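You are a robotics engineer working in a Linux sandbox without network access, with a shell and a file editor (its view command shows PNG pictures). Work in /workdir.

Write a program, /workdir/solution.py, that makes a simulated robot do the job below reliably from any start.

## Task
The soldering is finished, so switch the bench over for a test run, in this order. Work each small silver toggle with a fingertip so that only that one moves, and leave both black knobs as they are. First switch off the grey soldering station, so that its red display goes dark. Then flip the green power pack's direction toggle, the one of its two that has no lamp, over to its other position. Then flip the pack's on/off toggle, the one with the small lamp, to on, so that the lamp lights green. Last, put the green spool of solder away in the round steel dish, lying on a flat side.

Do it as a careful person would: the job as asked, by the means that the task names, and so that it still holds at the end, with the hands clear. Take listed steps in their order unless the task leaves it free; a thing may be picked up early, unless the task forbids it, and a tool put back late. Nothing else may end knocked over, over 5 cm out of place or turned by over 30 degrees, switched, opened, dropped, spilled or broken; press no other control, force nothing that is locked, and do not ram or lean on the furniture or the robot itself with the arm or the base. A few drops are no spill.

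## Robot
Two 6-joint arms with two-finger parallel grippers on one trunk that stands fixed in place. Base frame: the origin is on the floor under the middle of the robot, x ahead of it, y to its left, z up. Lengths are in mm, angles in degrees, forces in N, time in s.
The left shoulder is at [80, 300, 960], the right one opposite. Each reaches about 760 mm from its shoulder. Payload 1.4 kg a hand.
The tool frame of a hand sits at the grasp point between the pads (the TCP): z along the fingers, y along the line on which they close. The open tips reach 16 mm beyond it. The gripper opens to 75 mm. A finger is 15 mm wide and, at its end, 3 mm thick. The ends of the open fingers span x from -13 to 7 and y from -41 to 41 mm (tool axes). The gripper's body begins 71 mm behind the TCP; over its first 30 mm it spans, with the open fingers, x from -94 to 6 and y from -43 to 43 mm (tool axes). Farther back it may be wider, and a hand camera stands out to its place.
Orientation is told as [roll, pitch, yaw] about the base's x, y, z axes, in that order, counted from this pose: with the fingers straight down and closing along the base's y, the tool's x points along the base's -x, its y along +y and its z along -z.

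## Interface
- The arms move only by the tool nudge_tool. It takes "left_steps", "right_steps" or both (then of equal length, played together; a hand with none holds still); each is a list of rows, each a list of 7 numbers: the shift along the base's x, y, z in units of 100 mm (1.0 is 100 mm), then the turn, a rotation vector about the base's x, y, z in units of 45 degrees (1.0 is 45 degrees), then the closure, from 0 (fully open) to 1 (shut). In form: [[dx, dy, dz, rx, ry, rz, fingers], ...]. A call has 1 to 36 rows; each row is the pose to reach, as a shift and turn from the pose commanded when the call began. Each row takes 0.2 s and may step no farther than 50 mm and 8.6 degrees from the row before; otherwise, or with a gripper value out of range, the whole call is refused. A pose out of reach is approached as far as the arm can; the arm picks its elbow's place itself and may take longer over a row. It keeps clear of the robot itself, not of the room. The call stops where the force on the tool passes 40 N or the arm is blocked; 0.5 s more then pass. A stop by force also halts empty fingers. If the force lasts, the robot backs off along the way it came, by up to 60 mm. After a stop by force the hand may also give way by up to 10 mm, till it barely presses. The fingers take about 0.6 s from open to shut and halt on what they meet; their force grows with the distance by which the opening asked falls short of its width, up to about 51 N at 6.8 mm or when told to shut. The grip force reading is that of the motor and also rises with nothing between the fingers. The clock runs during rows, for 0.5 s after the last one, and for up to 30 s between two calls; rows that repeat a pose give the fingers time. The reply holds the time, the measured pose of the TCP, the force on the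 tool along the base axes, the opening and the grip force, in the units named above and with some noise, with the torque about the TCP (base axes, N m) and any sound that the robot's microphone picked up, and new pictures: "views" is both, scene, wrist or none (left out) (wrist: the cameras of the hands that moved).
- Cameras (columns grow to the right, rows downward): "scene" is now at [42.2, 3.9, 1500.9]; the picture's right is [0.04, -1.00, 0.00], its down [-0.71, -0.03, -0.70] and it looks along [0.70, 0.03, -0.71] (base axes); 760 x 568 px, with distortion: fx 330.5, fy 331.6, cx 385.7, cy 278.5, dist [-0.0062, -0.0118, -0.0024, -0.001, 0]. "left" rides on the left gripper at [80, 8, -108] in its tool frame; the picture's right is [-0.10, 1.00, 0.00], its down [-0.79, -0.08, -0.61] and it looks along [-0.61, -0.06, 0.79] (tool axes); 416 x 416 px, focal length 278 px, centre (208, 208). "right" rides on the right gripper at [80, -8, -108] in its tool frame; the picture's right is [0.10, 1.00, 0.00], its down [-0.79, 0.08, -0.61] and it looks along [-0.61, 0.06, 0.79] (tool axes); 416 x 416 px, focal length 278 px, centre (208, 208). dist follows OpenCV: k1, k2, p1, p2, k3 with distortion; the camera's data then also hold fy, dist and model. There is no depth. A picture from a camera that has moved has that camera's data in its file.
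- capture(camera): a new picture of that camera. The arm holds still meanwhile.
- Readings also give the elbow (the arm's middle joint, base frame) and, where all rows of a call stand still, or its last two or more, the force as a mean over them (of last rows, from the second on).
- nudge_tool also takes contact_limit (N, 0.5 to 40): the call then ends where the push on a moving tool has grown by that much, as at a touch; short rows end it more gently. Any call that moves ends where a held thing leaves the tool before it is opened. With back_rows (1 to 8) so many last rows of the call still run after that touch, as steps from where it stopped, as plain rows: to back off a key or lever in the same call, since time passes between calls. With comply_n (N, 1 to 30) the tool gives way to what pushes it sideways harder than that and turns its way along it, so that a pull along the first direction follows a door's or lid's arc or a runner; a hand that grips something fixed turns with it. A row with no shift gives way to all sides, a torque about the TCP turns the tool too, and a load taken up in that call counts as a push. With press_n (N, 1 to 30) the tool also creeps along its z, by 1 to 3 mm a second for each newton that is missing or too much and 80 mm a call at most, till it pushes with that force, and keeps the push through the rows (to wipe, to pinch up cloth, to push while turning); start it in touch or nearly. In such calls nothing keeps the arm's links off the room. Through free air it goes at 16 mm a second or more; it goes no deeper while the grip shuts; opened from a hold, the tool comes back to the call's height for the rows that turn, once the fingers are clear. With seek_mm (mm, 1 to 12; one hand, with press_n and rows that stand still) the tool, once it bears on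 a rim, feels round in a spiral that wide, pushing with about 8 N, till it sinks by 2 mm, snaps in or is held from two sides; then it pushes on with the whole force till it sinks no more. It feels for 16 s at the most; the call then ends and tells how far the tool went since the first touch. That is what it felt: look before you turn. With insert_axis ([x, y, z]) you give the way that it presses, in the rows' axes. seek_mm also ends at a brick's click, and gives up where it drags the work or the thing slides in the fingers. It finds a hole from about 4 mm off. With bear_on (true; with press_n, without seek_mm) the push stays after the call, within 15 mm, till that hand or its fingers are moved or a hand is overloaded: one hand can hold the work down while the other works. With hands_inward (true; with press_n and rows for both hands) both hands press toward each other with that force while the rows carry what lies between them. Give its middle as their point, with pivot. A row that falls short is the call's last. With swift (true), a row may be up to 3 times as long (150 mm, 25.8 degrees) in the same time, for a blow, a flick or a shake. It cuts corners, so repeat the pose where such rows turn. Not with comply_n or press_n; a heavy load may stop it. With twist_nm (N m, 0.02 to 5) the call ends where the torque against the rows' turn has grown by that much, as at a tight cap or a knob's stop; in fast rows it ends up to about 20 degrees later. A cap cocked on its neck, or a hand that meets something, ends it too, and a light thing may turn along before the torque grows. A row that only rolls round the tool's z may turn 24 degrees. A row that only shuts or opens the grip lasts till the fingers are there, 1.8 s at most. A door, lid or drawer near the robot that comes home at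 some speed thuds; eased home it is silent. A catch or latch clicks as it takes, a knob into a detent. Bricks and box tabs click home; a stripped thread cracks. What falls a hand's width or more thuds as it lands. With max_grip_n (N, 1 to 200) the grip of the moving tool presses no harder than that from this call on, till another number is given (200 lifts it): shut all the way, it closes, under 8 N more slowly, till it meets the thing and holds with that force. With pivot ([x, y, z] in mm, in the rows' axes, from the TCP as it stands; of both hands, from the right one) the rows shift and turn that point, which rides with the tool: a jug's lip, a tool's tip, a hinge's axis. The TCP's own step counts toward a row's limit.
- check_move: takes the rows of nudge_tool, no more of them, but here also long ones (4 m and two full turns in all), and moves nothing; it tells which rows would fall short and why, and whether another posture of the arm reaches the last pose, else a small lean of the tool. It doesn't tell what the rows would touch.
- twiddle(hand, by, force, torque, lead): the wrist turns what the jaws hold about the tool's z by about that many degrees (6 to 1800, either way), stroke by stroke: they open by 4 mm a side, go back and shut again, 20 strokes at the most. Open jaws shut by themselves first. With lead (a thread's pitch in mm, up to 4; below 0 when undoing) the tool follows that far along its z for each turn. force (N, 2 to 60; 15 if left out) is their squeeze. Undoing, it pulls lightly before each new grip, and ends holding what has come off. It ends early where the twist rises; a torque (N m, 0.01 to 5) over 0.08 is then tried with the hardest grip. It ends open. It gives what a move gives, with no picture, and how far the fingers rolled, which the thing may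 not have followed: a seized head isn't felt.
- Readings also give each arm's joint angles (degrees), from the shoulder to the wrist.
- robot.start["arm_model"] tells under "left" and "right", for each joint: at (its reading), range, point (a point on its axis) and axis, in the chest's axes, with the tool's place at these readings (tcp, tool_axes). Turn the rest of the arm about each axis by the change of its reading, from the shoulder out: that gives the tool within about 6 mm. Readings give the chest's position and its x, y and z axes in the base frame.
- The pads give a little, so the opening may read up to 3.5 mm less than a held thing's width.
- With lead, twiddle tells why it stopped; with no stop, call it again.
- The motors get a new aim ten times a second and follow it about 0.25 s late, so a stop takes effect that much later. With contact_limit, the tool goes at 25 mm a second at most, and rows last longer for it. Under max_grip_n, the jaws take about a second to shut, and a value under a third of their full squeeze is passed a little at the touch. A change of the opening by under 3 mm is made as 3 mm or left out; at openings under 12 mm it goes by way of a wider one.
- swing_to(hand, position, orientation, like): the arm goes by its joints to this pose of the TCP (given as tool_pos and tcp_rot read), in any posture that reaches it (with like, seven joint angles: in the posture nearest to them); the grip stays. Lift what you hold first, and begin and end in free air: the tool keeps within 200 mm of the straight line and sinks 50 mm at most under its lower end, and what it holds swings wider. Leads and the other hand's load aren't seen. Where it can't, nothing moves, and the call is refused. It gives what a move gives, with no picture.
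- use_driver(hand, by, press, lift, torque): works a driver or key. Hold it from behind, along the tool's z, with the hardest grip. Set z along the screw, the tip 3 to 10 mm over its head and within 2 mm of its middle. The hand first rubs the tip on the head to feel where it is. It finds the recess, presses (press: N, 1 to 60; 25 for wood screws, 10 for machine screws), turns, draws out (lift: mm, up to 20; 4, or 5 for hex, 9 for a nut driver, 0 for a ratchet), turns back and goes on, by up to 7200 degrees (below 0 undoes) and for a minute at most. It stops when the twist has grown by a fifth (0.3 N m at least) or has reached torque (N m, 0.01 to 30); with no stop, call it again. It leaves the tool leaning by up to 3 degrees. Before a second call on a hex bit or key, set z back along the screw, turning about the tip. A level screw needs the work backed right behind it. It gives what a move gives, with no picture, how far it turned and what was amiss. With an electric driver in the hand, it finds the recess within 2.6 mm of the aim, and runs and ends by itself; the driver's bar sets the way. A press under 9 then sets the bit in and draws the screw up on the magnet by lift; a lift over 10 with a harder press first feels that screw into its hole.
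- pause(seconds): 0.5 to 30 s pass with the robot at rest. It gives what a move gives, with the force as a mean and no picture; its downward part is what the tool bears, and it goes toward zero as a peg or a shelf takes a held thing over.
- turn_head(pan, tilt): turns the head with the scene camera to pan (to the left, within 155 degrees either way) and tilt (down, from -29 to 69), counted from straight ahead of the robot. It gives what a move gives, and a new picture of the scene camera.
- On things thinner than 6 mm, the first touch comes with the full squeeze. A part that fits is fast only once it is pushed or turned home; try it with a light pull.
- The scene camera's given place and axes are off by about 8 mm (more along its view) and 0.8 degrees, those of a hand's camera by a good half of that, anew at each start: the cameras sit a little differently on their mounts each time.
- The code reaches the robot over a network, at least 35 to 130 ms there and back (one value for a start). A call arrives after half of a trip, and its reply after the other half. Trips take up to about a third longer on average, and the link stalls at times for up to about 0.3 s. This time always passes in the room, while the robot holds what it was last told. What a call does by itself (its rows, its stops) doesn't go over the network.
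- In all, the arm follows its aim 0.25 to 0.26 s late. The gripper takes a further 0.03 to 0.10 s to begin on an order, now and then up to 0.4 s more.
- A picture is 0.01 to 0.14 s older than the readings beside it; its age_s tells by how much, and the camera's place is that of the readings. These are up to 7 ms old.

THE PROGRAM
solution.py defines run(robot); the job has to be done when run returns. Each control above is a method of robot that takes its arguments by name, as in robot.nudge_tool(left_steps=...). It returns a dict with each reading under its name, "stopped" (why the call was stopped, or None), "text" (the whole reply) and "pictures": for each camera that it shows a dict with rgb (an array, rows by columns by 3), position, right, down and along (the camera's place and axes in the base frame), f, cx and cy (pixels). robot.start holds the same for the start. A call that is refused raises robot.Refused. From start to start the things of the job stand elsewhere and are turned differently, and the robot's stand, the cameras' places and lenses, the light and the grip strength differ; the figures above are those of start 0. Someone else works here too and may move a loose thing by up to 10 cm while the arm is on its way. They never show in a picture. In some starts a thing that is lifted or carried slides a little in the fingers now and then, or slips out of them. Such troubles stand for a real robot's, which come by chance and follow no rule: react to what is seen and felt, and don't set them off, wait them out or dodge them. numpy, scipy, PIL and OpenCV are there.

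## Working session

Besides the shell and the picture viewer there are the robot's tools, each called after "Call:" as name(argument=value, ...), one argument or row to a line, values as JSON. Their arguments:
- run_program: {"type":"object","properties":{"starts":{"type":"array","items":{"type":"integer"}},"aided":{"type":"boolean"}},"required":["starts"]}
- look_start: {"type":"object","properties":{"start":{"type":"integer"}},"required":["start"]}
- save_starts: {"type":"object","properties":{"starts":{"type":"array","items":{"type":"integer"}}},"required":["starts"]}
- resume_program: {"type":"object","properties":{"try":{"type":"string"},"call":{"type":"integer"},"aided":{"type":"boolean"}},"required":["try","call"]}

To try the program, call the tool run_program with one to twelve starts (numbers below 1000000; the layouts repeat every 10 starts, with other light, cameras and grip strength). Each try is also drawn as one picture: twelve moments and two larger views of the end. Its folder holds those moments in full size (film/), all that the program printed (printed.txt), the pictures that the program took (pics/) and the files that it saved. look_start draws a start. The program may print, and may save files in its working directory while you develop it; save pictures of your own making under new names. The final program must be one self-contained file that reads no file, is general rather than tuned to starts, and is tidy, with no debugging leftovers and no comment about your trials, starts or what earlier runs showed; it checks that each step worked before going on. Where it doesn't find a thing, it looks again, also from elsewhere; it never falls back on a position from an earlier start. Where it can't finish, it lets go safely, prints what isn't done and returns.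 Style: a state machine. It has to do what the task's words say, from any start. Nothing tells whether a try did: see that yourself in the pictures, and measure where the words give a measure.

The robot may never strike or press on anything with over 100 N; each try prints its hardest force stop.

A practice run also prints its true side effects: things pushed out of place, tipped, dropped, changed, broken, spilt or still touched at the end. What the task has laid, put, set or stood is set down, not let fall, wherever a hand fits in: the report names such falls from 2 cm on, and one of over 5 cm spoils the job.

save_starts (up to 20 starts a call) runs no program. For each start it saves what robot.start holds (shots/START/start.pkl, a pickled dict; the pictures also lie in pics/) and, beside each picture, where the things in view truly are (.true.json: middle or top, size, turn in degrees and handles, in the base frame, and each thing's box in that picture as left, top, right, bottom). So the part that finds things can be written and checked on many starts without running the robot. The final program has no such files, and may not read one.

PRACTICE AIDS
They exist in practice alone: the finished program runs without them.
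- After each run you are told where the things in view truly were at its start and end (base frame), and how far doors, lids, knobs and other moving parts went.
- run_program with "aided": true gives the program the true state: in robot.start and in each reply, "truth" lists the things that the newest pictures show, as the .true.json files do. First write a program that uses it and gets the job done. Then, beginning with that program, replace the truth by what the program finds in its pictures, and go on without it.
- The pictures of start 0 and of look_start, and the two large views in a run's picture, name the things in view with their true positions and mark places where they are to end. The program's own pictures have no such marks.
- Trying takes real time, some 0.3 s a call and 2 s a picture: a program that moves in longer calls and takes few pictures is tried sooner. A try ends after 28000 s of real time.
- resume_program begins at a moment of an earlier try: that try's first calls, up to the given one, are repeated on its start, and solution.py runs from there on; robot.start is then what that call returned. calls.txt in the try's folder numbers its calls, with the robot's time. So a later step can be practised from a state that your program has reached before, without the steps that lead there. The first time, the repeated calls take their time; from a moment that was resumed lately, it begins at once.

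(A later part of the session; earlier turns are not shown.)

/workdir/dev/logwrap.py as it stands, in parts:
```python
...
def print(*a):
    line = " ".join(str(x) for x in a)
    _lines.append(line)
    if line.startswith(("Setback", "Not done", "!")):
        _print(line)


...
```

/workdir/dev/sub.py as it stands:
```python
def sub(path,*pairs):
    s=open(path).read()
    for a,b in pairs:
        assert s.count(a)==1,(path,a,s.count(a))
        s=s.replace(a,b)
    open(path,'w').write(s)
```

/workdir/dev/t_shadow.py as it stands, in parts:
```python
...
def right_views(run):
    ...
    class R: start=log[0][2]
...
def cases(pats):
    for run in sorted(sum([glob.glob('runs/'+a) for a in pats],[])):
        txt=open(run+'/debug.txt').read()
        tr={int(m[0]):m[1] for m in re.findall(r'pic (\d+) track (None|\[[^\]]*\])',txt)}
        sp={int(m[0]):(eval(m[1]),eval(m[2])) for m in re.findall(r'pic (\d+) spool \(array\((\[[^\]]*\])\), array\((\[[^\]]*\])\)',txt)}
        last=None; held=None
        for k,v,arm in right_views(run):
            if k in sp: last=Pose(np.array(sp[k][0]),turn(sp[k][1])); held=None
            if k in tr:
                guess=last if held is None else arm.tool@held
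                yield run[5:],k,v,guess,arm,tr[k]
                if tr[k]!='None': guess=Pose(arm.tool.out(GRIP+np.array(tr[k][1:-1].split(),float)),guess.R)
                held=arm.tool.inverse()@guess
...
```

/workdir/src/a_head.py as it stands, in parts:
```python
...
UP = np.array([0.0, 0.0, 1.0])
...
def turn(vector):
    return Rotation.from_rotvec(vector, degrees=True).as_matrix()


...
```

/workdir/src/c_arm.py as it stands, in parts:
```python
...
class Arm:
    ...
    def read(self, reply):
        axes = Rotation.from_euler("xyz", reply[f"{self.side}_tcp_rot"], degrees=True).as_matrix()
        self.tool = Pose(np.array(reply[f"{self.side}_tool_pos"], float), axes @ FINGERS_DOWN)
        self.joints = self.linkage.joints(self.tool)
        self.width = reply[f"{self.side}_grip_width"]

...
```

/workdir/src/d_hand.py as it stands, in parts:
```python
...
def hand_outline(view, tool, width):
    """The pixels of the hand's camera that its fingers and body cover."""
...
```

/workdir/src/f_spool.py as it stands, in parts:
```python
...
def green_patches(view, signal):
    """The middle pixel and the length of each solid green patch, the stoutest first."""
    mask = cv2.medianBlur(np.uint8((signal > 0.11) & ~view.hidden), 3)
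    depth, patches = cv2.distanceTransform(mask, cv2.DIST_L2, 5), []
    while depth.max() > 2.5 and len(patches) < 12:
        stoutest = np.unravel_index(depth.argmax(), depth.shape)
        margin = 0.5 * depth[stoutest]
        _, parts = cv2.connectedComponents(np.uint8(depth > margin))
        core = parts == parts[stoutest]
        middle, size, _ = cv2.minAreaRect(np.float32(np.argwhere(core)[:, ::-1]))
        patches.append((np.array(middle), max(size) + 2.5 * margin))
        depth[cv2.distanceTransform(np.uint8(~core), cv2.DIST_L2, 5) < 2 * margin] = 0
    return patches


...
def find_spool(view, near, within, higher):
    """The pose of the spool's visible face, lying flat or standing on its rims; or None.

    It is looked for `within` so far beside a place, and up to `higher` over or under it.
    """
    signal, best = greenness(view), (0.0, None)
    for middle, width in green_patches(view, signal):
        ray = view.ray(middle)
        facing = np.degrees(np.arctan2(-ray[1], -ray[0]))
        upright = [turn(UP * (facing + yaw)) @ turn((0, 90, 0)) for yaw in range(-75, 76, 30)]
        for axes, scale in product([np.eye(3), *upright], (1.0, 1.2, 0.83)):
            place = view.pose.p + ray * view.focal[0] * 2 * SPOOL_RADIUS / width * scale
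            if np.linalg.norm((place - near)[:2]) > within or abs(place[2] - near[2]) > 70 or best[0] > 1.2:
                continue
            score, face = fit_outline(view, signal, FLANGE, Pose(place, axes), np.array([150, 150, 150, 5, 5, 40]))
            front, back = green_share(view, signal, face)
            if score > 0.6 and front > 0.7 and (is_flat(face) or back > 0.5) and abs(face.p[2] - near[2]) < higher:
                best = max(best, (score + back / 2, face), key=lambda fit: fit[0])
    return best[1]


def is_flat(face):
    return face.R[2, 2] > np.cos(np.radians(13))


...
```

View /workdir/dev/v.png

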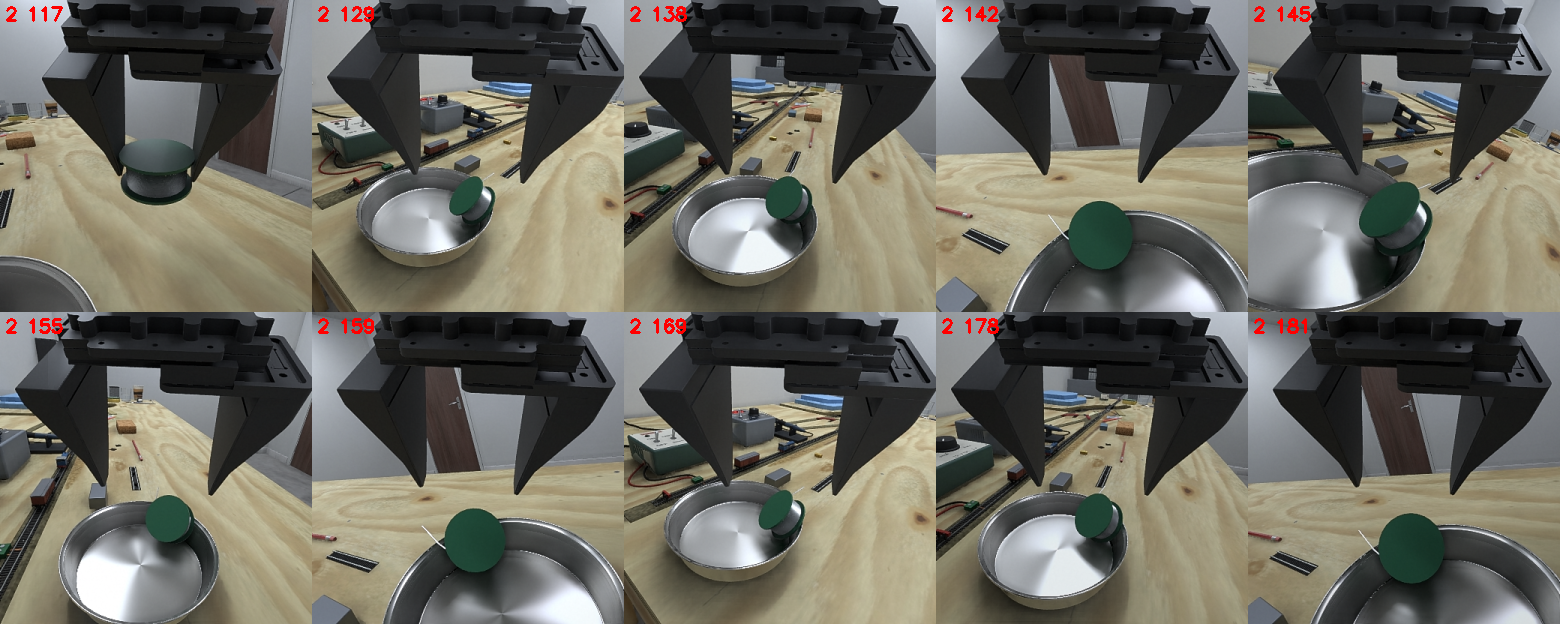

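```bash
cd /workdir && python3 - <<'E'
import sys; sys.path.insert(0,'dev')
from sub import sub
sub('src/f_spool.py',
('''lying flat or standing on its rims; or None.''','''lying flat, leaning or standing on its rims; or None.'''),
('''        upright = [turn(UP * (facing + yaw)) @ turn((0, 90, 0)) for yaw in range(-75, 76, 30)]
        for axes, scale in product([np.eye(3), *upright], (1.0, 1.2, 0.83)):
''','''        tilted = [turn(UP * (facing + yaw)) @ turn((0, tilt, 0))
                  for tilt, widest in ((90, 75), (45, 135)) for yaw in range(-widest, widest + 1, 30)]
        for axes, scale in product([np.eye(3), *tilted], (1.0, 1.2, 0.83)):
'''))
E
cat > dev/t_find.py <<'E'
import sys,time; sys.path.insert(0,'dev')
from t_shadow import *
n=0; t0=time.process_time(); worst=0
for run in sorted(sum([glob.glob('runs/'+a) for a in sys.argv[1:]],[])):
    txt=open(run+'/debug.txt').read()
    sp={int(m[0]):m[1] for m in re.findall(r'pic (\d+) spool (None|\(array.*)',txt)}; last=None
    for k,v,arm in right_views(run):
        if k not in sp: continue
        old=None if sp[k]=='None' else eval(sp[k].replace('array','np.array')); last=old or last
        if last is None: continue
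        v.hidden=hand_outline(v,arm.tool,arm.width); t=time.process_time()
        f=find_spool(v,last[0],180,55); n+=1; worst=max(worst,time.process_time()-t)
        if f is None and old is None: print(run[5:],k,'both none'); continue
        if f is None or old is None or np.linalg.norm(f.p-old[0])>2 or not is_flat(f):
            print(run[5:],k,'old',old and old[0],'new',f and (f.p,'tilt %.0f az %.0f'%(np.degrees(np.arccos(f.R[2,2])),np.degrees(np.arctan2(f.R[1,2],f.R[0,2])))))
print(n,'cpu %.2f worst %.1f'%((time.process_time()-t0)/n,worst))
E
(python3 dev/t_find.py '044*' '043*' '042*' > dev/o1.txt &  python3 dev/t_find.py '041*' '040*' '039*' '038*' '033*' '032*' '031*' > dev/o2.txt; wait); cat dev/o1.txt dev/o2.txt | sed 's/array//g'
```

```text
042_start0 11 old [ 700.8 -218.9  886.5] new (([ 700.8, -218.9,  886.5]), 'tilt 90 az 100')
042_start2 7 both none
042_start2 21 old [ 591.  -287.9  862.3] new (([ 591. , -287.9,  862.3]), 'tilt 88 az -162')
042_start5 9 old [ 581.8 -195.4  873. ] new (([ 581.8, -195.4,  873. ]), 'tilt 88 az 127')
042_start8 4 old [ 596.5 -301.2  862.6] new (([ 588.8, -301.7,  857.3]), 'tilt 44 az 174')
042_start8 11 both none
042_start8 18 both none
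042_start8 21 both none
042_start8 26 both none
042_start8 29 both none
042_start8 32 both none
043_start0 4 old [ 677.2 -262.4  887.6] new (([ 669.9, -262.9,  882.2]), 'tilt 43 az -180')
043_start5 11 old [ 538.9 -209.5  882.6] new (([ 556.8, -226.6,  849.2]), 'tilt 47 az 139')
043_start5 12 old [ 539.  -210.7  882.9] new (([ 531.4, -204.9,  881.1]), 'tilt 47 az 152')
043_start6 13 old [ 594.1 -246.   870.5] new (([ 595.7, -246.6,  869.2]), 'tilt 1 az 104')
043_start8 11 old [ 569.6 -153.9  864.9] new (([ 559.5, -149.2,  865.3]), 'tilt 46 az 164')
044_start2 25 old None new (([ 584.9, -228.7,  888.1]), 'tilt 44 az 129')
044_start2 27 old [ 567.2 -243.   899.2] new (([ 583.8, -233.3,  887.4]), 'tilt 46 az 133')
044_start2 28 old [ 581.6 -234.6  894. ] new (([ 582.5, -234.7,  893.7]), 'tilt 45 az 119')
044_start2 29 old None new (([ 584.2, -232.5,  890. ]), 'tilt 45 az 134')
044_start2 31 old [ 563.5 -235.   901.8] new (([ 579.3, -235.6,  890.8]), 'tilt 45 az 130')
044_start2 32 old None new (([ 582.5, -236.9,  892.4]), 'tilt 46 az 120')
044_start2 34 old None new (([ 584.1, -228.3,  888.5]), 'tilt 44 az 129')
044_start2 36 old [ 568.7 -242.4  898.8] new (([ 583.9, -232.6,  887.5]), 'tilt 46 az 133')
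044_start2 37 old [ 582.6 -234.9  891.3] new (([ 583.3, -235.3,  892.6]), 'tilt 46 az 125')
044_start2 38 old [ 582.4 -235.   891.7] new (([ 583.2, -235.5,  892.4]), 'tilt 46 az 126')
044_start2 40 old [ 572.4 -236.4  899.4] new (([ 580.4, -235.5,  889.6]), 'tilt 45 az 131')
044_start2 41 old [ 582.5 -237.3  891.9] new (([ 583.4, -238.1,  892.8]), 'tilt 45 az 121')
044_start2 42 old None new (([ 583.3, -238. ,  892.9]), 'tilt 46 az 119')
044_start2 44 old None new (([ 584.1, -228.1,  888.7]), 'tilt 44 az 129')
044_start2 46 old [ 567.7 -241.9  899.3] new (([ 583.4, -232.6,  887.5]), 'tilt 46 az 133')
044_start2 47 old None new (([ 582.7, -234.2,  893.4]), 'tilt 45 az 120')
044_start2 49 old [ 557.  -234.3  906.2] new (([ 580.1, -235.6,  889.9]), 'tilt 45 az 131')
044_start2 50 old None new (([ 583.8, -232.4,  889.2]), 'tilt 45 az 134')
044_start6 14 old [ 630.3 -230.6  869.7] new (([ 624.4, -225.1,  869.8]), 'tilt 44 az 131')
044_start6 15 old [ 630.1 -227.6  869.6] new (([ 624.9, -223. ,  866.4]), 'tilt 46 az 131')
044_start8 10 old [ 585.9 -139.7  862.9] new (([ 589.2, -140.2,  860.3]), 'tilt 0 az -77')
185 cpu 0.67 worst 3.5
031_start46 25 old [ 691.8 -343.6  870.6] new (([ 684. , -343.3,  865.3]), 'tilt 44 az 169')
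032_start53 23 both none
033_start51 37 both none
033_start52 30 both none
033_start52 32 old [ 781.7 -462.6  864.3] new (([ 789.1, -467.4,  857.9]), 'tilt 49 az -30')
039_start52621 32 old [ 560.5 -313.3  870.9] new (([ 552.2, -314.1,  866.3]), 'tilt 44 az 173')
040_start3 6 both none
041_start0 22 old [ 568.3 -198.3  884.2] new (([ 563.7, -203.1,  878.6]), 'tilt 44 az -149')
041_start0 34 old [ 499.1 -203.6  887.2] new (([ 493.9, -205.2,  880.4]), 'tilt 44 az -175')
295 cpu 0.22 worst 4.1
```

```bash
cd /workdir && wc -l src/*.py && cat src/f_spool.py
```

```text
  138 src/a_head.py
  260 src/b_panel.py
  195 src/c_arm.py
  118 src/d_hand.py
   98 src/e_toggle.py
  181 src/f_spool.py
  504 src/g_job.py
 1494 total


# ---------------------------------------------------------------- the spool and the dish

SPOOL_RADIUS, SPOOL_HEIGHT = 26.0, 26.0
DISH_RADIUS, DISH_HEIGHT, DISH_FLOOR = 74.0, 42.0, 14.0
RING = 64
FLANGE = np.vstack([ring(SPOOL_RADIUS, z, RING) for z in (0, -2)])
SPOOL_HULL = np.vstack([ring(SPOOL_RADIUS + 1.5, z) for z in (0, -SPOOL_HEIGHT)])
TAIL = np.linspace((28, 0, -4.5), (41, 21, 8), 16)      # the stiff end of the wire that sticks out
DISH_RIM = ring(DISH_RADIUS, 0, RING)


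def greenness(view):
    red, green, blue = cv2.split(blur(view.rgb, 0.7) + 25)
    return np.log(green / np.maximum(red, 0.9 * blue))


def steeliness(view):
    red, green, blue = cv2.split(blur(view.rgb, 0.7) + 10)
    return np.clip(np.log(2 * blue / (red + green)), -0.45, 0.1)


def fit_outline(view, signal, model, guess, loose):
    """Fit a round thing's outline to where `signal` drops: the share of it found, and its pose.

    `loose` tells how far (mm, degrees) each part of the pose may well be from the guess.
    """
    x = np.zeros(6)
    for share in (0.35, 0.2, 0.1, 0.05):
        outline = view.pixels(guess.nudged(x).out(model))
        rim = outline[:RING]
        normals = (np.roll(rim, 1, 0) - np.roll(rim, -1, 0))[:, ::-1] * (1, -1)
        normals *= np.sign(np.sum(normals * (rim - rim.mean(0)))) / (np.linalg.norm(normals, axis=1)[:, None] + 1e-6)
        ends = outline[(outline @ normals.T).argmax(0)]
        span = np.clip(share * np.ptp(rim, axis=0).max() / 2, 3, 40)
        steps = np.arange(-span - 2, span + 2, 0.5)
        profile, seen = view.read(signal, ends[:, None] + steps[:, None] * normals[:, None])
        drops = (profile[:, :-6] - profile[:, 6:]) * (seen[:, :-6] & seen[:, 6:])
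        found = seen[:, len(steps) // 2] & (drops.max(1) > 0.07)
        if found.sum() < RING / 3:
            return 0.0, guess
        extent = (ends * normals).sum(1) + steps[3:-3][(drops * (1 - 0.4 * (steps[3:-3] / span) ** 2)).argmax(1)]

        def misses(x):
            return ((view.pixels(guess.nudged(x).out(model)) @ normals.T).max(0) - extent)[found]

        x = least_squares(lambda x: np.r_[softened(misses(x) / (span / 4)), (1 + 20 * share) * x / loose], x).x
    return np.sum(np.abs(misses(x)) < span / 2) / RING, guess.nudged(x)


def green_patches(view, signal):
    """The middle pixel and the length of each solid green patch, the stoutest first."""
    mask = cv2.medianBlur(np.uint8((signal > 0.11) & ~view.hidden), 3)
    depth, patches = cv2.distanceTransform(mask, cv2.DIST_L2, 5), []
    while depth.max() > 2.5 and len(patches) < 12:
        stoutest = np.unravel_index(depth.argmax(), depth.shape)
        margin = 0.5 * depth[stoutest]
        _, parts = cv2.connectedComponents(np.uint8(depth > margin))
        core = parts == parts[stoutest]
        middle, size, _ = cv2.minAreaRect(np.float32(np.argwhere(core)[:, ::-1]))
        patches.append((np.array(middle), max(size) + 2.5 * margin))
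        depth[cv2.distanceTransform(np.uint8(~core), cv2.DIST_L2, 5) < 2 * margin] = 0
    return patches


def green_spots(view, bench):
    """Places on the bench with a green patch of about the spool's size, the likeliest first."""
    spots = []
    for middle, width in green_patches(view, greenness(view)):
        place = view.on_level(middle, bench + SPOOL_HEIGHT)
        size = width * view.pose.into(place)[2] / view.focal[0] / (2 * SPOOL_RADIUS)
        if 0.6 < size < 1.6:
            spots.append((abs(np.log(size)), place))
    return [place for _, place in sorted(spots, key=lambda spot: spot[0])]


def track_spool(view, guess):
    """The pose of the spool's upper face where it is close to a known one or has slid down from it; or None."""
    view = copy(view)
    view.hidden = np.zeros_like(view.hidden)        # this close, the spool is in front of the fingers
    signal = 2 * greenness(view)                    # and its green is faint in the hand's shadow
    fits = [fit_outline(view, signal, FLANGE, guess.shifted(-UP * slid), np.array([30, 30, 30, 20, 20, 20]))
            for slid in (0, 6, 12, 18)]
    return max([(0.7, None), *fits], key=lambda fit: fit[0])[1]


def green_share(view, signal, face):
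    """How much of the visible flange is green, and how much of the other where that should peep out."""
    near, far = face.out(FLANGE[:RING] * 0.6), face.out(ring(SPOOL_RADIUS - 1.5, 1.5 - SPOOL_HEIGHT, RING))
    peeping = np.argsort(np.linalg.norm(view.pixels(far) - view.pixels(face.p), axis=1))[-RING // 3:]
    return [np.mean(view.sample(signal, points[None])[0] > 0.06) for points in (near, far[peeping])]


def find_spool(view, near, within, higher):
    """The pose of the spool's visible face, lying flat, leaning or standing on its rims; or None.

    It is looked for `within` so far beside a place, and up to `higher` over or under it.
    """
    signal, best = greenness(view), (0.0, None)
    for middle, width in green_patches(view, signal):
        ray = view.ray(middle)
        facing = np.degrees(np.arctan2(-ray[1], -ray[0]))
        tilted = [turn(UP * (facing + yaw)) @ turn((0, tilt, 0))
                  for tilt, widest in ((90, 75), (45, 135)) for yaw in range(-widest, widest + 1, 30)]
        for axes, scale in product([np.eye(3), *tilted], (1.0, 1.2, 0.83)):
            place = view.pose.p + ray * view.focal[0] * 2 * SPOOL_RADIUS / width * scale
            if np.linalg.norm((place - near)[:2]) > within or abs(place[2] - near[2]) > 70 or best[0] > 1.2:
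                continue
            score, face = fit_outline(view, signal, FLANGE, Pose(place, axes), np.array([150, 150, 150, 5, 5, 40]))
            front, back = green_share(view, signal, face)
            if score > 0.6 and front > 0.7 and (is_flat(face) or back > 0.5) and abs(face.p[2] - near[2]) < higher:
                best = max(best, (score + back / 2, face), key=lambda fit: fit[0])
    return best[1]


def is_flat(face):
    return face.R[2, 2] > np.cos(np.radians(13))


def find_tail(view, face):
    """The bearing in which the wire's end sticks out from a flat spool, seen as a thin line; or None."""
    view, image = view.hiding(face.out(SPOOL_HULL)), blur(view.rgb, 0.5)
    lines = view.pixels(face.out([TAIL @ turn(UP * yaw).T for yaw in range(360)]))
    across = (lines[:, -1:] - lines[:, :1])[..., ::-1] * (1, -1)
    across *= 3.5 / np.linalg.norm(across, axis=-1, keepdims=True)
    (left, middle, right), seen = zip(*(view.read(image, lines + side * across) for side in (-1, 0, 1)))
    contrast = np.maximum(np.sum((middle - left) * (middle - right), -1), 0) * np.all(seen, 0)
    scores = np.mean(contrast ** 0.25, 1)
    x, y, _ = face.R @ turn(UP * scores.argmax()) @ TAIL[-4]
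    return np.degrees(np.arctan2(y, x)) if scores.max() > max(3.0, 2.5 * np.median(scores)) else None


def dish_spots(view, signal, near, within):
    """The likeliest places, level with `near`, for the middle of a disc of plain steel amid yellow wood."""
    cell = 3
    rim = int((DISH_RADIUS + 12) / cell)
    radius = cell * np.hypot(*np.mgrid[-rim:rim + 1, -rim:rim + 1])
    bands = [np.float32((radius >= DISH_RADIUS + low) & (radius < DISH_RADIUS + high))
             for low, high in ((1, 11), (-11, -1), (-DISH_RADIUS, -11))]
    steps = rim + int(within / cell)
    y, x = np.mgrid[-steps:steps + 1, -steps:steps + 1] * cell
    grid = near + np.dstack([x, y, 0 * x])
    found, seen = view.sample(signal, grid)
    shares = [cv2.matchTemplate(np.float32(seen), band / band.sum(), cv2.TM_CCORR) for band in bands]
    wood, wall, floor = (cv2.matchTemplate(found * seen, band / band.sum(), cv2.TM_CCORR) / (share + 0.02)
                         for band, share in zip(bands, shares))
    scores = ((wall + floor) / 2 - wood) * np.minimum(2 * np.minimum(*shares[:2]), 1)
    for _ in range(3):
        _, score, _, (i, j) = cv2.minMaxLoc(scores)
        if score > 0.06:
            yield grid[j + rim, i + rim]
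        cv2.circle(scores, (i, j), rim, 0, -1)


def find_dish(view, near, within, least=0.33):
    """The pose of the dish's rim where at least this share of it shows, or None. `near` tells how the bench lies."""
    signal, loose = steeliness(view), np.array([150, 150, 100, 1, 1, 1])
    fits = [fit_outline(view, signal, DISH_RIM, Pose(guess, near.R), loose)
            for up in (0, -12, 12) for guess in dish_spots(view, signal, near.p + UP * up, within)]
    return max([(least, None), *fits], key=lambda fit: fit[0])[1]


def gap_to_dish(points, dish):
    """The least distance to the dish's slanting wall."""
    x, y, z = dish.into(points).T
    to_wall = np.abs(np.hypot(x, y) - DISH_RADIUS + 3 - np.clip(z, -25, 0) * 0.4) - 3
    return np.hypot(np.maximum(to_wall, 0), np.maximum(z, 0)).min()


def choose_pose(linkage, options, width, gap):
    """Of these (penalty, tool pose) options, the one in easy reach that best keeps clear; or None."""
    open_and_shut = {width, min(width, 2 * SPOOL_RADIUS)}
    cloud = np.vstack([body_points(width), *(finger_points(apart, np.arange(10, 71, 10)) for apart in open_and_shut)])
    best = (10.0, None)
    for penalty, tool in options:
        reach, room = linkage.spare(tool)
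        cost = penalty + risk(reach, 11) + risk(room, 5)
        if cost < best[0]:
            best = min(best, (cost + risk(gap(tool.out(cloud)), 10), tool), key=lambda option: option[0])
    return best[1]
```

```bash
cd /workdir && cat src/g_job.py
```

```text
# ---------------------------------------------------------------- the job

EASY_REACH = 14.0                       # reach to spare where the hand only looks
GRIP = np.array([-5.0, 0.0, 0.0])       # where the middle of the spool's upper face is held, tool frame
LOOSE = 2 * SPOOL_RADIUS + 14           # the opening of the jaws where there is little room
CARRY = DISH_HEIGHT + 16                # the spool travels this high over the bench
LEG = DISH_RADIUS + SPOOL_RADIUS + 35   # and in legs this long, so that the last begins outside the dish


class Job:
    """A state machine: each state is a method that returns the next state, or None at the end."""
    HEAD_AIMS = ((0, 42), (-20, 48), (20, 48), (0, 30), (-40, 42))
    VIEW_SHIFTS = (0, -12, 12)
    MOST_SETBACKS = 10

    def __init__(self, robot):
        self.robot = robot
        self.left, self.right = Arm(robot, "left"), Arm(robot, "right")
        self.switches = [
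            Switch("switch off the soldering station", STATION, "power", -1,
                   lambda view, pose: not display_is_lit(view, pose)),
            Switch("flip the direction toggle", PACK, "direction", 0),
            Switch("switch on the power pack", PACK, "power", 1, lamp_is_lit)]
        self.placed = {}            # each panel with its level pose
        self.close = {}             # the same, as the left hand's camera sees them from where it is
        self.stroke = None
        self.drift = 0.0            # how far outward the fingertip strayed when it was last lowered
        self.spool = None           # the pose of the spool's visible face, where it lay last
        self.held = None            # the same in the tool frame, while the hand has it
        self.tail = None            # the bearing of the wire's end from the spool
        self.dish = None            # the pose of the dish's rim
        self.grasp = None           # the tool's pose for taking the spool
        self.rest = None            # the same for setting it down
        self.laid = False           # whether the hand has set it down in the dish
        self.stowed = False
        self.setbacks = 0           # since the last finished step
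        self.tries = 0              # strokes or draws since the last finished step or setback

    def run(self):
        state = self.survey_panels
        while state:
            try:
                state = state()
            except (Trouble, self.robot.Refused) as trouble:
                print(f"Setback in {state.__name__}: {trouble}")
                self.setbacks, self.tries = self.setbacks + 1, 0
                state = (self.recover if self.setbacks <= self.MOST_SETBACKS
                         else self.give_up if self.setbacks <= self.MOST_SETBACKS + 2 else None)
        for switch in self.switches:
            if not switch.done:
                print(f"Not done: {switch.task}")
        if not self.stowed:
            print("Not done: put the spool in the dish")

    @property
    def switch(self):
        """The first switch that is still to be flipped."""
        return next((switch for switch in self.switches if not switch.done), None)

    @property
    def view_shift(self):
        """After a setback, things are looked at from another side."""
        return self.VIEW_SHIFTS[self.setbacks % len(self.VIEW_SHIFTS)]

    def scenes(self):
        balance = white_balance(self.robot.start["pictures"]["scene"])
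        for number in range(len(self.HEAD_AIMS)):
            pan, tilt = self.HEAD_AIMS[(number + self.setbacks) % len(self.HEAD_AIMS)]
            yield View(self.robot.turn_head(pan=pan, tilt=tilt)["pictures"]["scene"], balance)

    def count_try(self, failure):
        self.tries += 1
        if self.tries > 3:
            raise Trouble(failure)

    # -------- the toggles

    def survey_panels(self):
        """Find both panels from the head: the pack first, which tells how high the bench is."""
        home = self.left.home.p
        ahead = np.array([home[0] + 250, 0, home[2] + 65])
        for view in self.scenes():
            pack = spot_panel(view, PACK, ahead, ahead[2] - np.array([0, 50, 100]))
            station = pack and spot_panel(view, STATION, ahead, [pack.p[2] - PACK.size[2] + STATION.size[2]])
            if station:
                self.placed = {PACK.name: (PACK, pack), STATION.name: (STATION, station)}
                return self.inspect_panel
        raise Trouble("the power pack and the soldering station are not both in sight")

    def look_at_panel(self, tilt=2.0):
        """A picture from the left hand, and the exact pose in it of the present switch's panel."""
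        view, panel = self.left.look(), self.switch.panel
        guess = self.close[panel.name][1]
        pose = find_panel(view, panel, guess, tilt)
        if pose is None:
            raise Trouble(f"the hand's camera does not find the {panel.name}")
        fix = pose @ guess.inverse()
        self.close = {name: (other, fix @ place) for name, (other, place) in self.close.items()}
        return view, pose

    def inspect_panel(self):
        """Look at the present panel from close by, and see which of its switches are right."""
        arm, before = self.left, self.switch
        panel = before.panel
        if not arm.calibrated:
            calibrate(arm)
        offset, dip, roll = panel.vantage
        middle = self.placed[panel.name][1].p
        bearing = arm.linkage.bearing(middle)
        place = middle + turn(UP * bearing) @ np.add(offset, (0, self.view_shift, 0))
        arm.closure = 0.0
        arm.move(tool_at(place, hand_axes(bearing, dip, roll)), spare=EASY_REACH)
        self.close, self.stroke = dict(self.placed), None
        view, pose = self.look_at_panel(tilt=6.0)
        self.placed = {name: (other, place.shifted(pose.p - middle)) for name, (other, place) in self.placed.items()}
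        for switch in self.switches:
            if switch.panel is panel:
                switch.check(view, pose)
        if before.done:
            self.setbacks = self.tries = 0
        if self.switch is None:
            return self.survey_spool
        if self.switch.panel is not panel:
            return self.inspect_panel
        self.count_try("the toggle does not go over")
        return self.hover_over_toggle

    def replan_stroke(self):
        self.stroke = plan_stroke(self.left.linkage, self.close, self.switch, self.stroke)
        return self.stroke

    def hover_over_toggle(self):
        """Bring the fingertip over the start of its track, such that the shoulder alone can lower it there."""
        arm, stroke = self.left, self.replan_stroke()
        arm.closure = 1 - stroke.width / OPEN_WIDTH
        arm.move(stroke.tool_for(stroke.START, 45, -self.drift))
        arm.settle(arm.tool.out(TIP)[2] + 35 - stroke.progress(arm.tool)[2], within=8)
        for _ in range(7):
            self.look_at_panel()
            stroke = self.replan_stroke()
            beyond, along, above = stroke.progress(arm.tool)
            if abs(beyond + self.drift) < 1.8 and abs(along - stroke.START) < 4 and above < 40:
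                return self.lower_finger
            arm.move(stroke.tool_for(stroke.START, 28, -self.drift), step=10)
        raise Trouble("the fingertip does not come to its place over the toggle")

    def lower_finger(self):
        arm, stroke = self.left, self.stroke
        hovered = stroke.progress(arm.tool)[0]
        for _ in range(3):
            arm.settle(arm.tool.out(TIP)[2] - stroke.progress(arm.tool)[2])
            _, pose = self.look_at_panel()
            stroke = Stroke(arm.linkage, self.switch, pose, stroke.width, stroke.posture)
            beyond, _, above = stroke.progress(arm.tool)
            if stroke.will_catch(arm.tool) or abs(above) < 2:
                break
        self.stroke, self.drift = stroke, np.clip(beyond - hovered, -4, 4)
        if stroke.will_catch(arm.tool):
            return self.flip_toggle
        arm.rise(40)
        self.count_try("the fingertip does not come down beside the lever")
        return self.hover_over_toggle

    def flip_toggle(self):
        """Push ever harder until the toggle clicks, ease off, and lift the finger out.

        A finger that sinks down the lever is borne up. With no click, the next stroke goes
        higher if this one was held up, and lower if it got past.
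        """
        arm, switch, stroke = self.left, self.switch, self.stroke
        _, aimed, above = stroke.progress(arm.tool)
        for aim in range(13, 39, 5):
            reply = arm.push(left=stroke.way * (aim - aimed), up=np.clip(-above - 2, 0, 4))
            aimed, (_, along, above) = aim, stroke.progress(arm.tool)
            if "click" in reply["text"] or reply["stopped"] or along > stroke.END:
                break
        if "click" not in reply["text"]:
            switch.higher = np.clip(switch.higher + (2 if along < stroke.END else -2), -3, 3)
        if not reply["stopped"]:
            arm.push(left=stroke.way * (along - aimed - 6 * (along < 10)))
        arm.rise(50)
        return self.inspect_panel

    # -------- the spool

    def survey_spool(self):
        """Find the dish and the spool from the head, with the arms out of the way."""
        self.clear_view()
        beside = self.placed[PACK.name][1].p - UP * (PACK.size[2] - DISH_HEIGHT)
        for view in self.scenes():
            self.dish = find_dish(view, level(beside), 500, least=0.65)
            if self.dish is None:
                continue
            spots = [place for place in green_spots(view, self.dish.p[2] - DISH_HEIGHT)
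                     if gap_to_panels(place[None], self.placed.values()) > 30
                     and np.linalg.norm(place - self.right.linkage.points[1]) < 850]
            if spots:
                self.spool, self.tail = level(spots[self.setbacks // 2 % len(spots)]), None
                return self.approach_spool
        raise Trouble("the spool and the dish are not both in sight")

    def look_at_spool(self, higher=18):
        """Find the spool in the hand's camera, and the dish too where it stands near."""
        view = self.right.look()
        spool = find_spool(view, self.spool.p, 180, higher)
        if spool is None:
            raise Trouble("the hand's camera does not find the spool")
        self.spool = spool
        if is_flat(spool):
            self.tail = find_tail(view, spool) or self.tail
        if np.linalg.norm(spool.p - self.dish.p) < 200:
            self.dish = find_dish(view, Pose(self.dish.p, spool.R if is_flat(spool) else np.eye(3)), 60) or self.dish

    def spool_is_in_dish(self):
        return np.linalg.norm(self.dish.into(self.spool.p)[:2]) < DISH_RADIUS - SPOOL_RADIUS

    def gap_to_things(self, points, floor):
        """The least distance to the dish, the panels, and the plane through `floor`."""
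        return min(gap_to_dish(points, self.dish), gap_to_panels(points, self.placed.values()),
                   floor.into(points)[:, 2].min())

    def plan_over_spool(self, options, width):
        """The best of these poses that keeps clear, and from which the dish does not hide the spool."""
        floor = self.spool @ level(-UP * SPOOL_HEIGHT)
        options = ((penalty + risk(gap_to_dish(np.linspace(tool.out(CAMERA), self.spool.p, 30), self.dish), 15), tool)
                   for penalty, tool in options)
        return choose_pose(self.right.linkage, options, width, lambda points: self.gap_to_things(points, floor))

    def plan_grasp(self, in_dish):
        """Level jaws that reach well down both sides of the spool and miss its tail; None where they cannot."""
        bearing = self.right.linkage.bearing(self.spool.p)
        flattest = 52 if self.tries < 2 else 46         # a flat hand's camera gets a poor view of the dish
        width, widest, steepest = (LOOSE, 80, 76) if in_dish else (OPEN_WIDTH, 60, 66)

        def penalty(aside, dip):
            from_jaws = 90 if self.tail is None else (self.tail - bearing - aside) % 180 - 90
            return (((aside - 3 * self.view_shift) / 40) ** 2 + ((66 - dip) / 15) ** 2
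                    + 8 * np.exp(-(from_jaws / 30) ** 4))

        return self.plan_over_spool((
            (penalty(aside, dip), tool_at(self.spool.p, self.spool.R @ hand_axes(bearing + aside, dip, 0), GRIP))
            for aside, dip in product(range(-widest, widest + 1, 5), range(steepest, flattest - 1, -2))), width)

    def plan_press(self):
        """Shut fingertips on top of the spool, a little past its middle; a flat hand has to roll its camera aside."""
        bearing = self.right.linkage.bearing(self.spool.p)
        outward = turn(UP * bearing)[:, 0]
        return self.plan_over_spool((
            ((8 - past) / 8 + (aside / 40) ** 2 + (64 - dip) / 30 + (80 - roll) / 400,
             tool_at(self.spool.p + outward * past, self.spool.R @ hand_axes(bearing + aside, dip, roll)))
            for past, aside, dip, roll in product((8, 2, -4, -10), (0, -25, 25), range(64, 10, -2), (80, 0, -80))), 0.0)

    def plan_draw(self):
        """A short shift that brings the spool to an easy reach and leads it well past the dish."""
        linkage = self.right.linkage

        def cost(shift):
            path = self.spool.p + np.linspace(0, shift, 10)
            room = np.linalg.norm((path - self.dish.p)[:, :2], axis=1) - DISH_RADIUS - SPOOL_RADIUS
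            beyond = np.linalg.norm(path[-1] - linkage.points[1]) - 520
            nearer = max(min(room[0], 20) - room.min(), 0)
            return (beyond / 40) ** 2 + risk(room[-1], 35) + nearer + shift @ shift / 110 ** 2

        return min((turn(UP * (linkage.bearing(self.spool.p) + aside)) @ (-length, 0, 0)
                    for aside, length in product(range(-90, 91, 10), range(50, 131, 10))), key=cost)

    def approach_spool(self):
        arm = self.right
        if not arm.calibrated:
            calibrate(arm)
        bearing = arm.linkage.bearing(self.spool.p) + 2 * self.view_shift
        arm.closure = 0.0
        place = self.spool.p + turn(UP * bearing) @ (-75, 0, 75)
        arm.move(tool_at(place, hand_axes(bearing, 64, 0)), spare=EASY_REACH)
        self.look_at_spool(higher=55)
        if not is_flat(self.spool):
            return self.tip_spool_over
        return self.inspect_dish if self.laid and self.spool_is_in_dish() else self.hover_over_spool

    def tip_spool_over(self):
        """Topple a spool that stands on its rims: toward the middle of the dish, or else toward where it lay.

        The fingertip pushes on a rising slant, since a level push would only slide it.
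        """
        arm, hull = self.right, self.spool.out(SPOOL_HULL)
        self.count_try("the spool does not come to lie flat")
        middle, way = hull.mean(0), self.spool.R[:, 2] * (1, 1, 0)
        inside = np.linalg.norm(self.dish.into(middle)[:2]) < DISH_RADIUS
        toward = (self.dish if inside else self.grasp or arm.home).p - middle
        way *= np.copysign(1 / np.linalg.norm(way), way @ toward)
        start = middle + way * (((hull - middle) @ way).min() - 17) + UP * (8 if inside else -4)
        arm.closure = 1.0
        finger = TIP - (7, 0, 0)
        arm.move(tool_at(start + UP * 65, hand_axes(arm.linkage.bearing(middle), 75, 0), finger), spare=EASY_REACH)
        arm.move(tool_at(start + UP * 45, arm.tool.R, finger), step=10.0, spare=EASY_REACH)
        arm.settle(start[2], within=3)
        arm.move(arm.tool.shifted(way * 58 + UP * 38), step=8.0, spare=EASY_REACH)
        arm.rise(40)
        self.spool = level(middle + way * SPOOL_RADIUS)
        return self.approach_spool

    def hover(self, plan, point, above):
        """Bring the hand over a planned pose, such that the shoulder alone can lower it there.

        The plan is made anew after each look; the result is the pose to be reached, or None.
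        """
        arm = self.right
        for number in range(6):
            goal = plan()
            if goal is None:
                return None
            landing = arm.linkage.swung(arm.tool, up=(goal.out(point) - arm.tool.out(point))[2], point=point)
            if (np.linalg.norm((goal.out(point) - landing.out(point))[:2]) < max(4, 2 + number)
                    and np.linalg.norm(turn_between(landing.R, goal.R)) < max(6, 4 + number)):
                return landing
            arm.move(arm.linkage.swung(goal, up=above + 15 * (number == 0)), step=20)
            self.look_at_spool()
        raise Trouble("the hand does not come to its place over the spool")

    def hover_over_spool(self):
        """A spool that has slipped into the dish is taken up again too, where the fingers fit in beside it."""
        in_dish = self.spool_is_in_dish()
        self.right.closure = 1 - LOOSE / OPEN_WIDTH if in_dish else 0.0
        self.grasp = self.hover(lambda: self.plan_grasp(in_dish), GRIP, 45)
        if self.grasp:
            return self.grip_spool
        return self.inspect_dish if in_dish else self.draw_spool

    def draw_spool(self):
        """Slide a spool that lies too far off or too near the dish to a better place, under a fingertip."""
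        arm = self.right
        self.count_try("the spool does not come to where it can be gripped")
        arm.closure = 1.0
        if self.hover(self.plan_press, TIP, 25) is None:
            raise Trouble("the spool is out of reach")
        arm.rise(self.spool.p[2] - arm.tool.out(TIP)[2])
        arm.push(up=-45)
        start = arm.tool
        outward, left, _ = turn(UP * arm.linkage.bearing(self.spool.p)).T
        track = [tool_at(start.out(TIP) + way, turn(-left * (way @ outward) / 8) @ start.R)
                 for way in np.linspace(0, self.plan_draw(), 21)[1:]]
        arm.send([arm.linkage.joints(pose) - arm.joints for pose in track])
        self.spool = self.spool.shifted(arm.tool.p - start.p)
        arm.push(up=35)
        arm.rise(60)
        return self.approach_spool

    def grip_spool(self):
        arm = self.right
        arm.settle(self.grasp.out(TIP)[2], within=3)
        spool = track_spool(arm.look(), self.spool)
        if spool is None:
            raise Trouble("the spool is not between the fingers")
        arm.settle(arm.tool.out(TIP)[2] + (spool.p - arm.tool.out(GRIP))[2], within=3)
        arm.grip(0)
        self.spool, self.held, self.laid = spool, arm.tool.inverse() @ spool, False
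        bench = spool.p[2] - SPOOL_HEIGHT - DISH_FLOOR * self.spool_is_in_dish()
        self.dish = Pose(np.r_[self.dish.p[:2], bench + DISH_HEIGHT], spool.R)
        self.look_at_load()
        if np.abs(self.held.p - GRIP).max() > 9:
            self.release()
            raise Trouble("the fingers have the spool by its edge only")
        self.lift_load(CARRY)
        return self.carry_spool

    def has_spool(self):
        if not -6 < self.right.width - 2 * SPOOL_RADIUS < 3:
            self.held = None
        return self.held is not None

    def check_hold(self):
        if not self.has_spool():
            raise Trouble("the spool is not in the fingers")

    def look_at_load(self):
        """See how the spool sits in the fingers. The picture comes back with the spool marked as hidden."""
        arm = self.right
        view = arm.look()
        self.check_hold()
        face = track_spool(view, arm.tool @ self.held)
        if face is None:
            raise Trouble("it cannot be seen how the spool sits in the fingers")
        self.held = arm.tool.inverse() @ face
        return view.hiding(face.out(SPOOL_HULL))

    def lift_load(self, height):
        """Bring the held spool to this height over the bench."""
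        arm = self.right
        underside = arm.tool.out(self.held.p)[2] - SPOOL_HEIGHT
        arm.settle(arm.tool.out(TIP)[2] + self.dish.p[2] - DISH_HEIGHT + height - underside, within=4)

    def plan_rest(self):
        """The pose in which the held spool lies flat in the middle of the dish."""
        floor = self.dish @ level(UP * (DISH_FLOOR - DISH_HEIGHT))
        bearing = self.right.linkage.bearing(floor.p)
        dip = np.degrees(np.arcsin(-self.held.R[2, 2]))
        goal = choose_pose(self.right.linkage, (
            ((aside / 40) ** 2 + (tilt / 4) ** 2,
             tool_at(floor.out(UP * SPOOL_HEIGHT), floor.R @ hand_axes(bearing + aside, dip + tilt, 0), self.held.p))
            for aside, tilt in product(range(-60, 61, 10), range(-12, 13, 2))),
            60.0, lambda points: self.gap_to_things(points, self.dish @ level(-UP * DISH_HEIGHT)))
        if goal is None:
            raise Trouble("the hand cannot reach into the dish")
        return goal

    def carry_spool(self):
        """Carry the spool low, leg by leg. Before each, see how it sits in the fingers and make up for a slide."""
        arm, arrived = self.right, False
        for _ in range(10):
            view = self.look_at_load()
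            if arrived:
                dish = find_dish(view, self.dish, 130)
                if dish is None:
                    raise Trouble("the hand's camera does not find the dish")
                self.dish = Pose(np.r_[dish.p[:2], self.dish.p[2]], dish.R)
            self.rest = self.plan_rest()
            over = arm.linkage.swung(self.rest, up=CARRY - DISH_FLOOR)
            if (arrived and np.linalg.norm((over.p - arm.tool.p)[:2]) < 9
                    and np.linalg.norm(turn_between(arm.tool.R, over.R)) < 8):
                return self.set_down
            self.lift_load(CARRY)
            arrived = arm.glide(over, LEG)
        raise Trouble("the hand does not come to its place over the dish")

    def lower_load(self, height):
        """Lower the held spool until it bears on something; return how far above `height` that is."""
        arm = self.right
        arm.rise(height + 4 - arm.tool.out(TIP)[2])
        arm.push(up=-6)
        for _ in range(8):
            before = arm.tool.p[2]
            arm.push(up=-10)
            if before - arm.tool.p[2] < 2.5:
                arm.push(up=12)
                return arm.tool.out(TIP)[2] - height
        raise Trouble("nothing bears the spool")

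    def release(self):
        self.right.grip(LOOSE)
        self.held = None

    def set_down(self):
        above = self.lower_load(self.rest.out(TIP)[2])
        self.check_hold()
        if above > 15:
            raise Trouble("the spool does not come down to the floor of the dish")
        self.spool, self.laid = self.right.tool @ self.held, True
        self.release()
        self.right.rise(45)
        return self.inspect_dish

    def inspect_dish(self):
        self.right.grip(OPEN_WIDTH)
        self.look_at_spool()
        if not (is_flat(self.spool) and self.spool_is_in_dish()):
            raise Trouble("the spool does not lie flat in the dish")
        self.stowed = True
        return self.withdraw

    # -------- setbacks and the end

    def recover(self):
        """Put the spool back if the hand still has it, and begin the present step anew."""
        arm = self.right
        arm.wait()
        if self.has_spool():
            self.lift_load(CARRY + 20)
            over = arm.linkage.swung(self.grasp, up=arm.tool.p[2] - self.grasp.p[2])
            for _ in range(5):
                if arm.glide(over, LEG):
                    break
            self.lower_load(self.grasp.out(TIP)[2])
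            self.release()
        if self.stowed:
            return self.withdraw
        if self.switch is None:
            return self.survey_spool
        self.clear_view()
        return self.survey_panels

    def give_up(self):
        """Set the spool down on the spot if the hand still has it."""
        if self.has_spool():
            self.lower_load(self.grasp.out(TIP)[2])
            self.release()
        return self.withdraw

    def withdraw(self):
        for arm in (self.left, self.right):
            lift_clear(arm)
            arm.closure = 0.0
            arm.move(Pose(arm.home.p + UP * 130, hand_axes(0, 75, 0)))

    def clear_view(self):
        """Withdraw both arms, and swing the right one out from between the head and the bench."""
        self.withdraw()
        arm = self.right
        arm.move(arm.linkage.swung(arm.tool, left=-200))


def run(robot):
    Job(robot).run()
```

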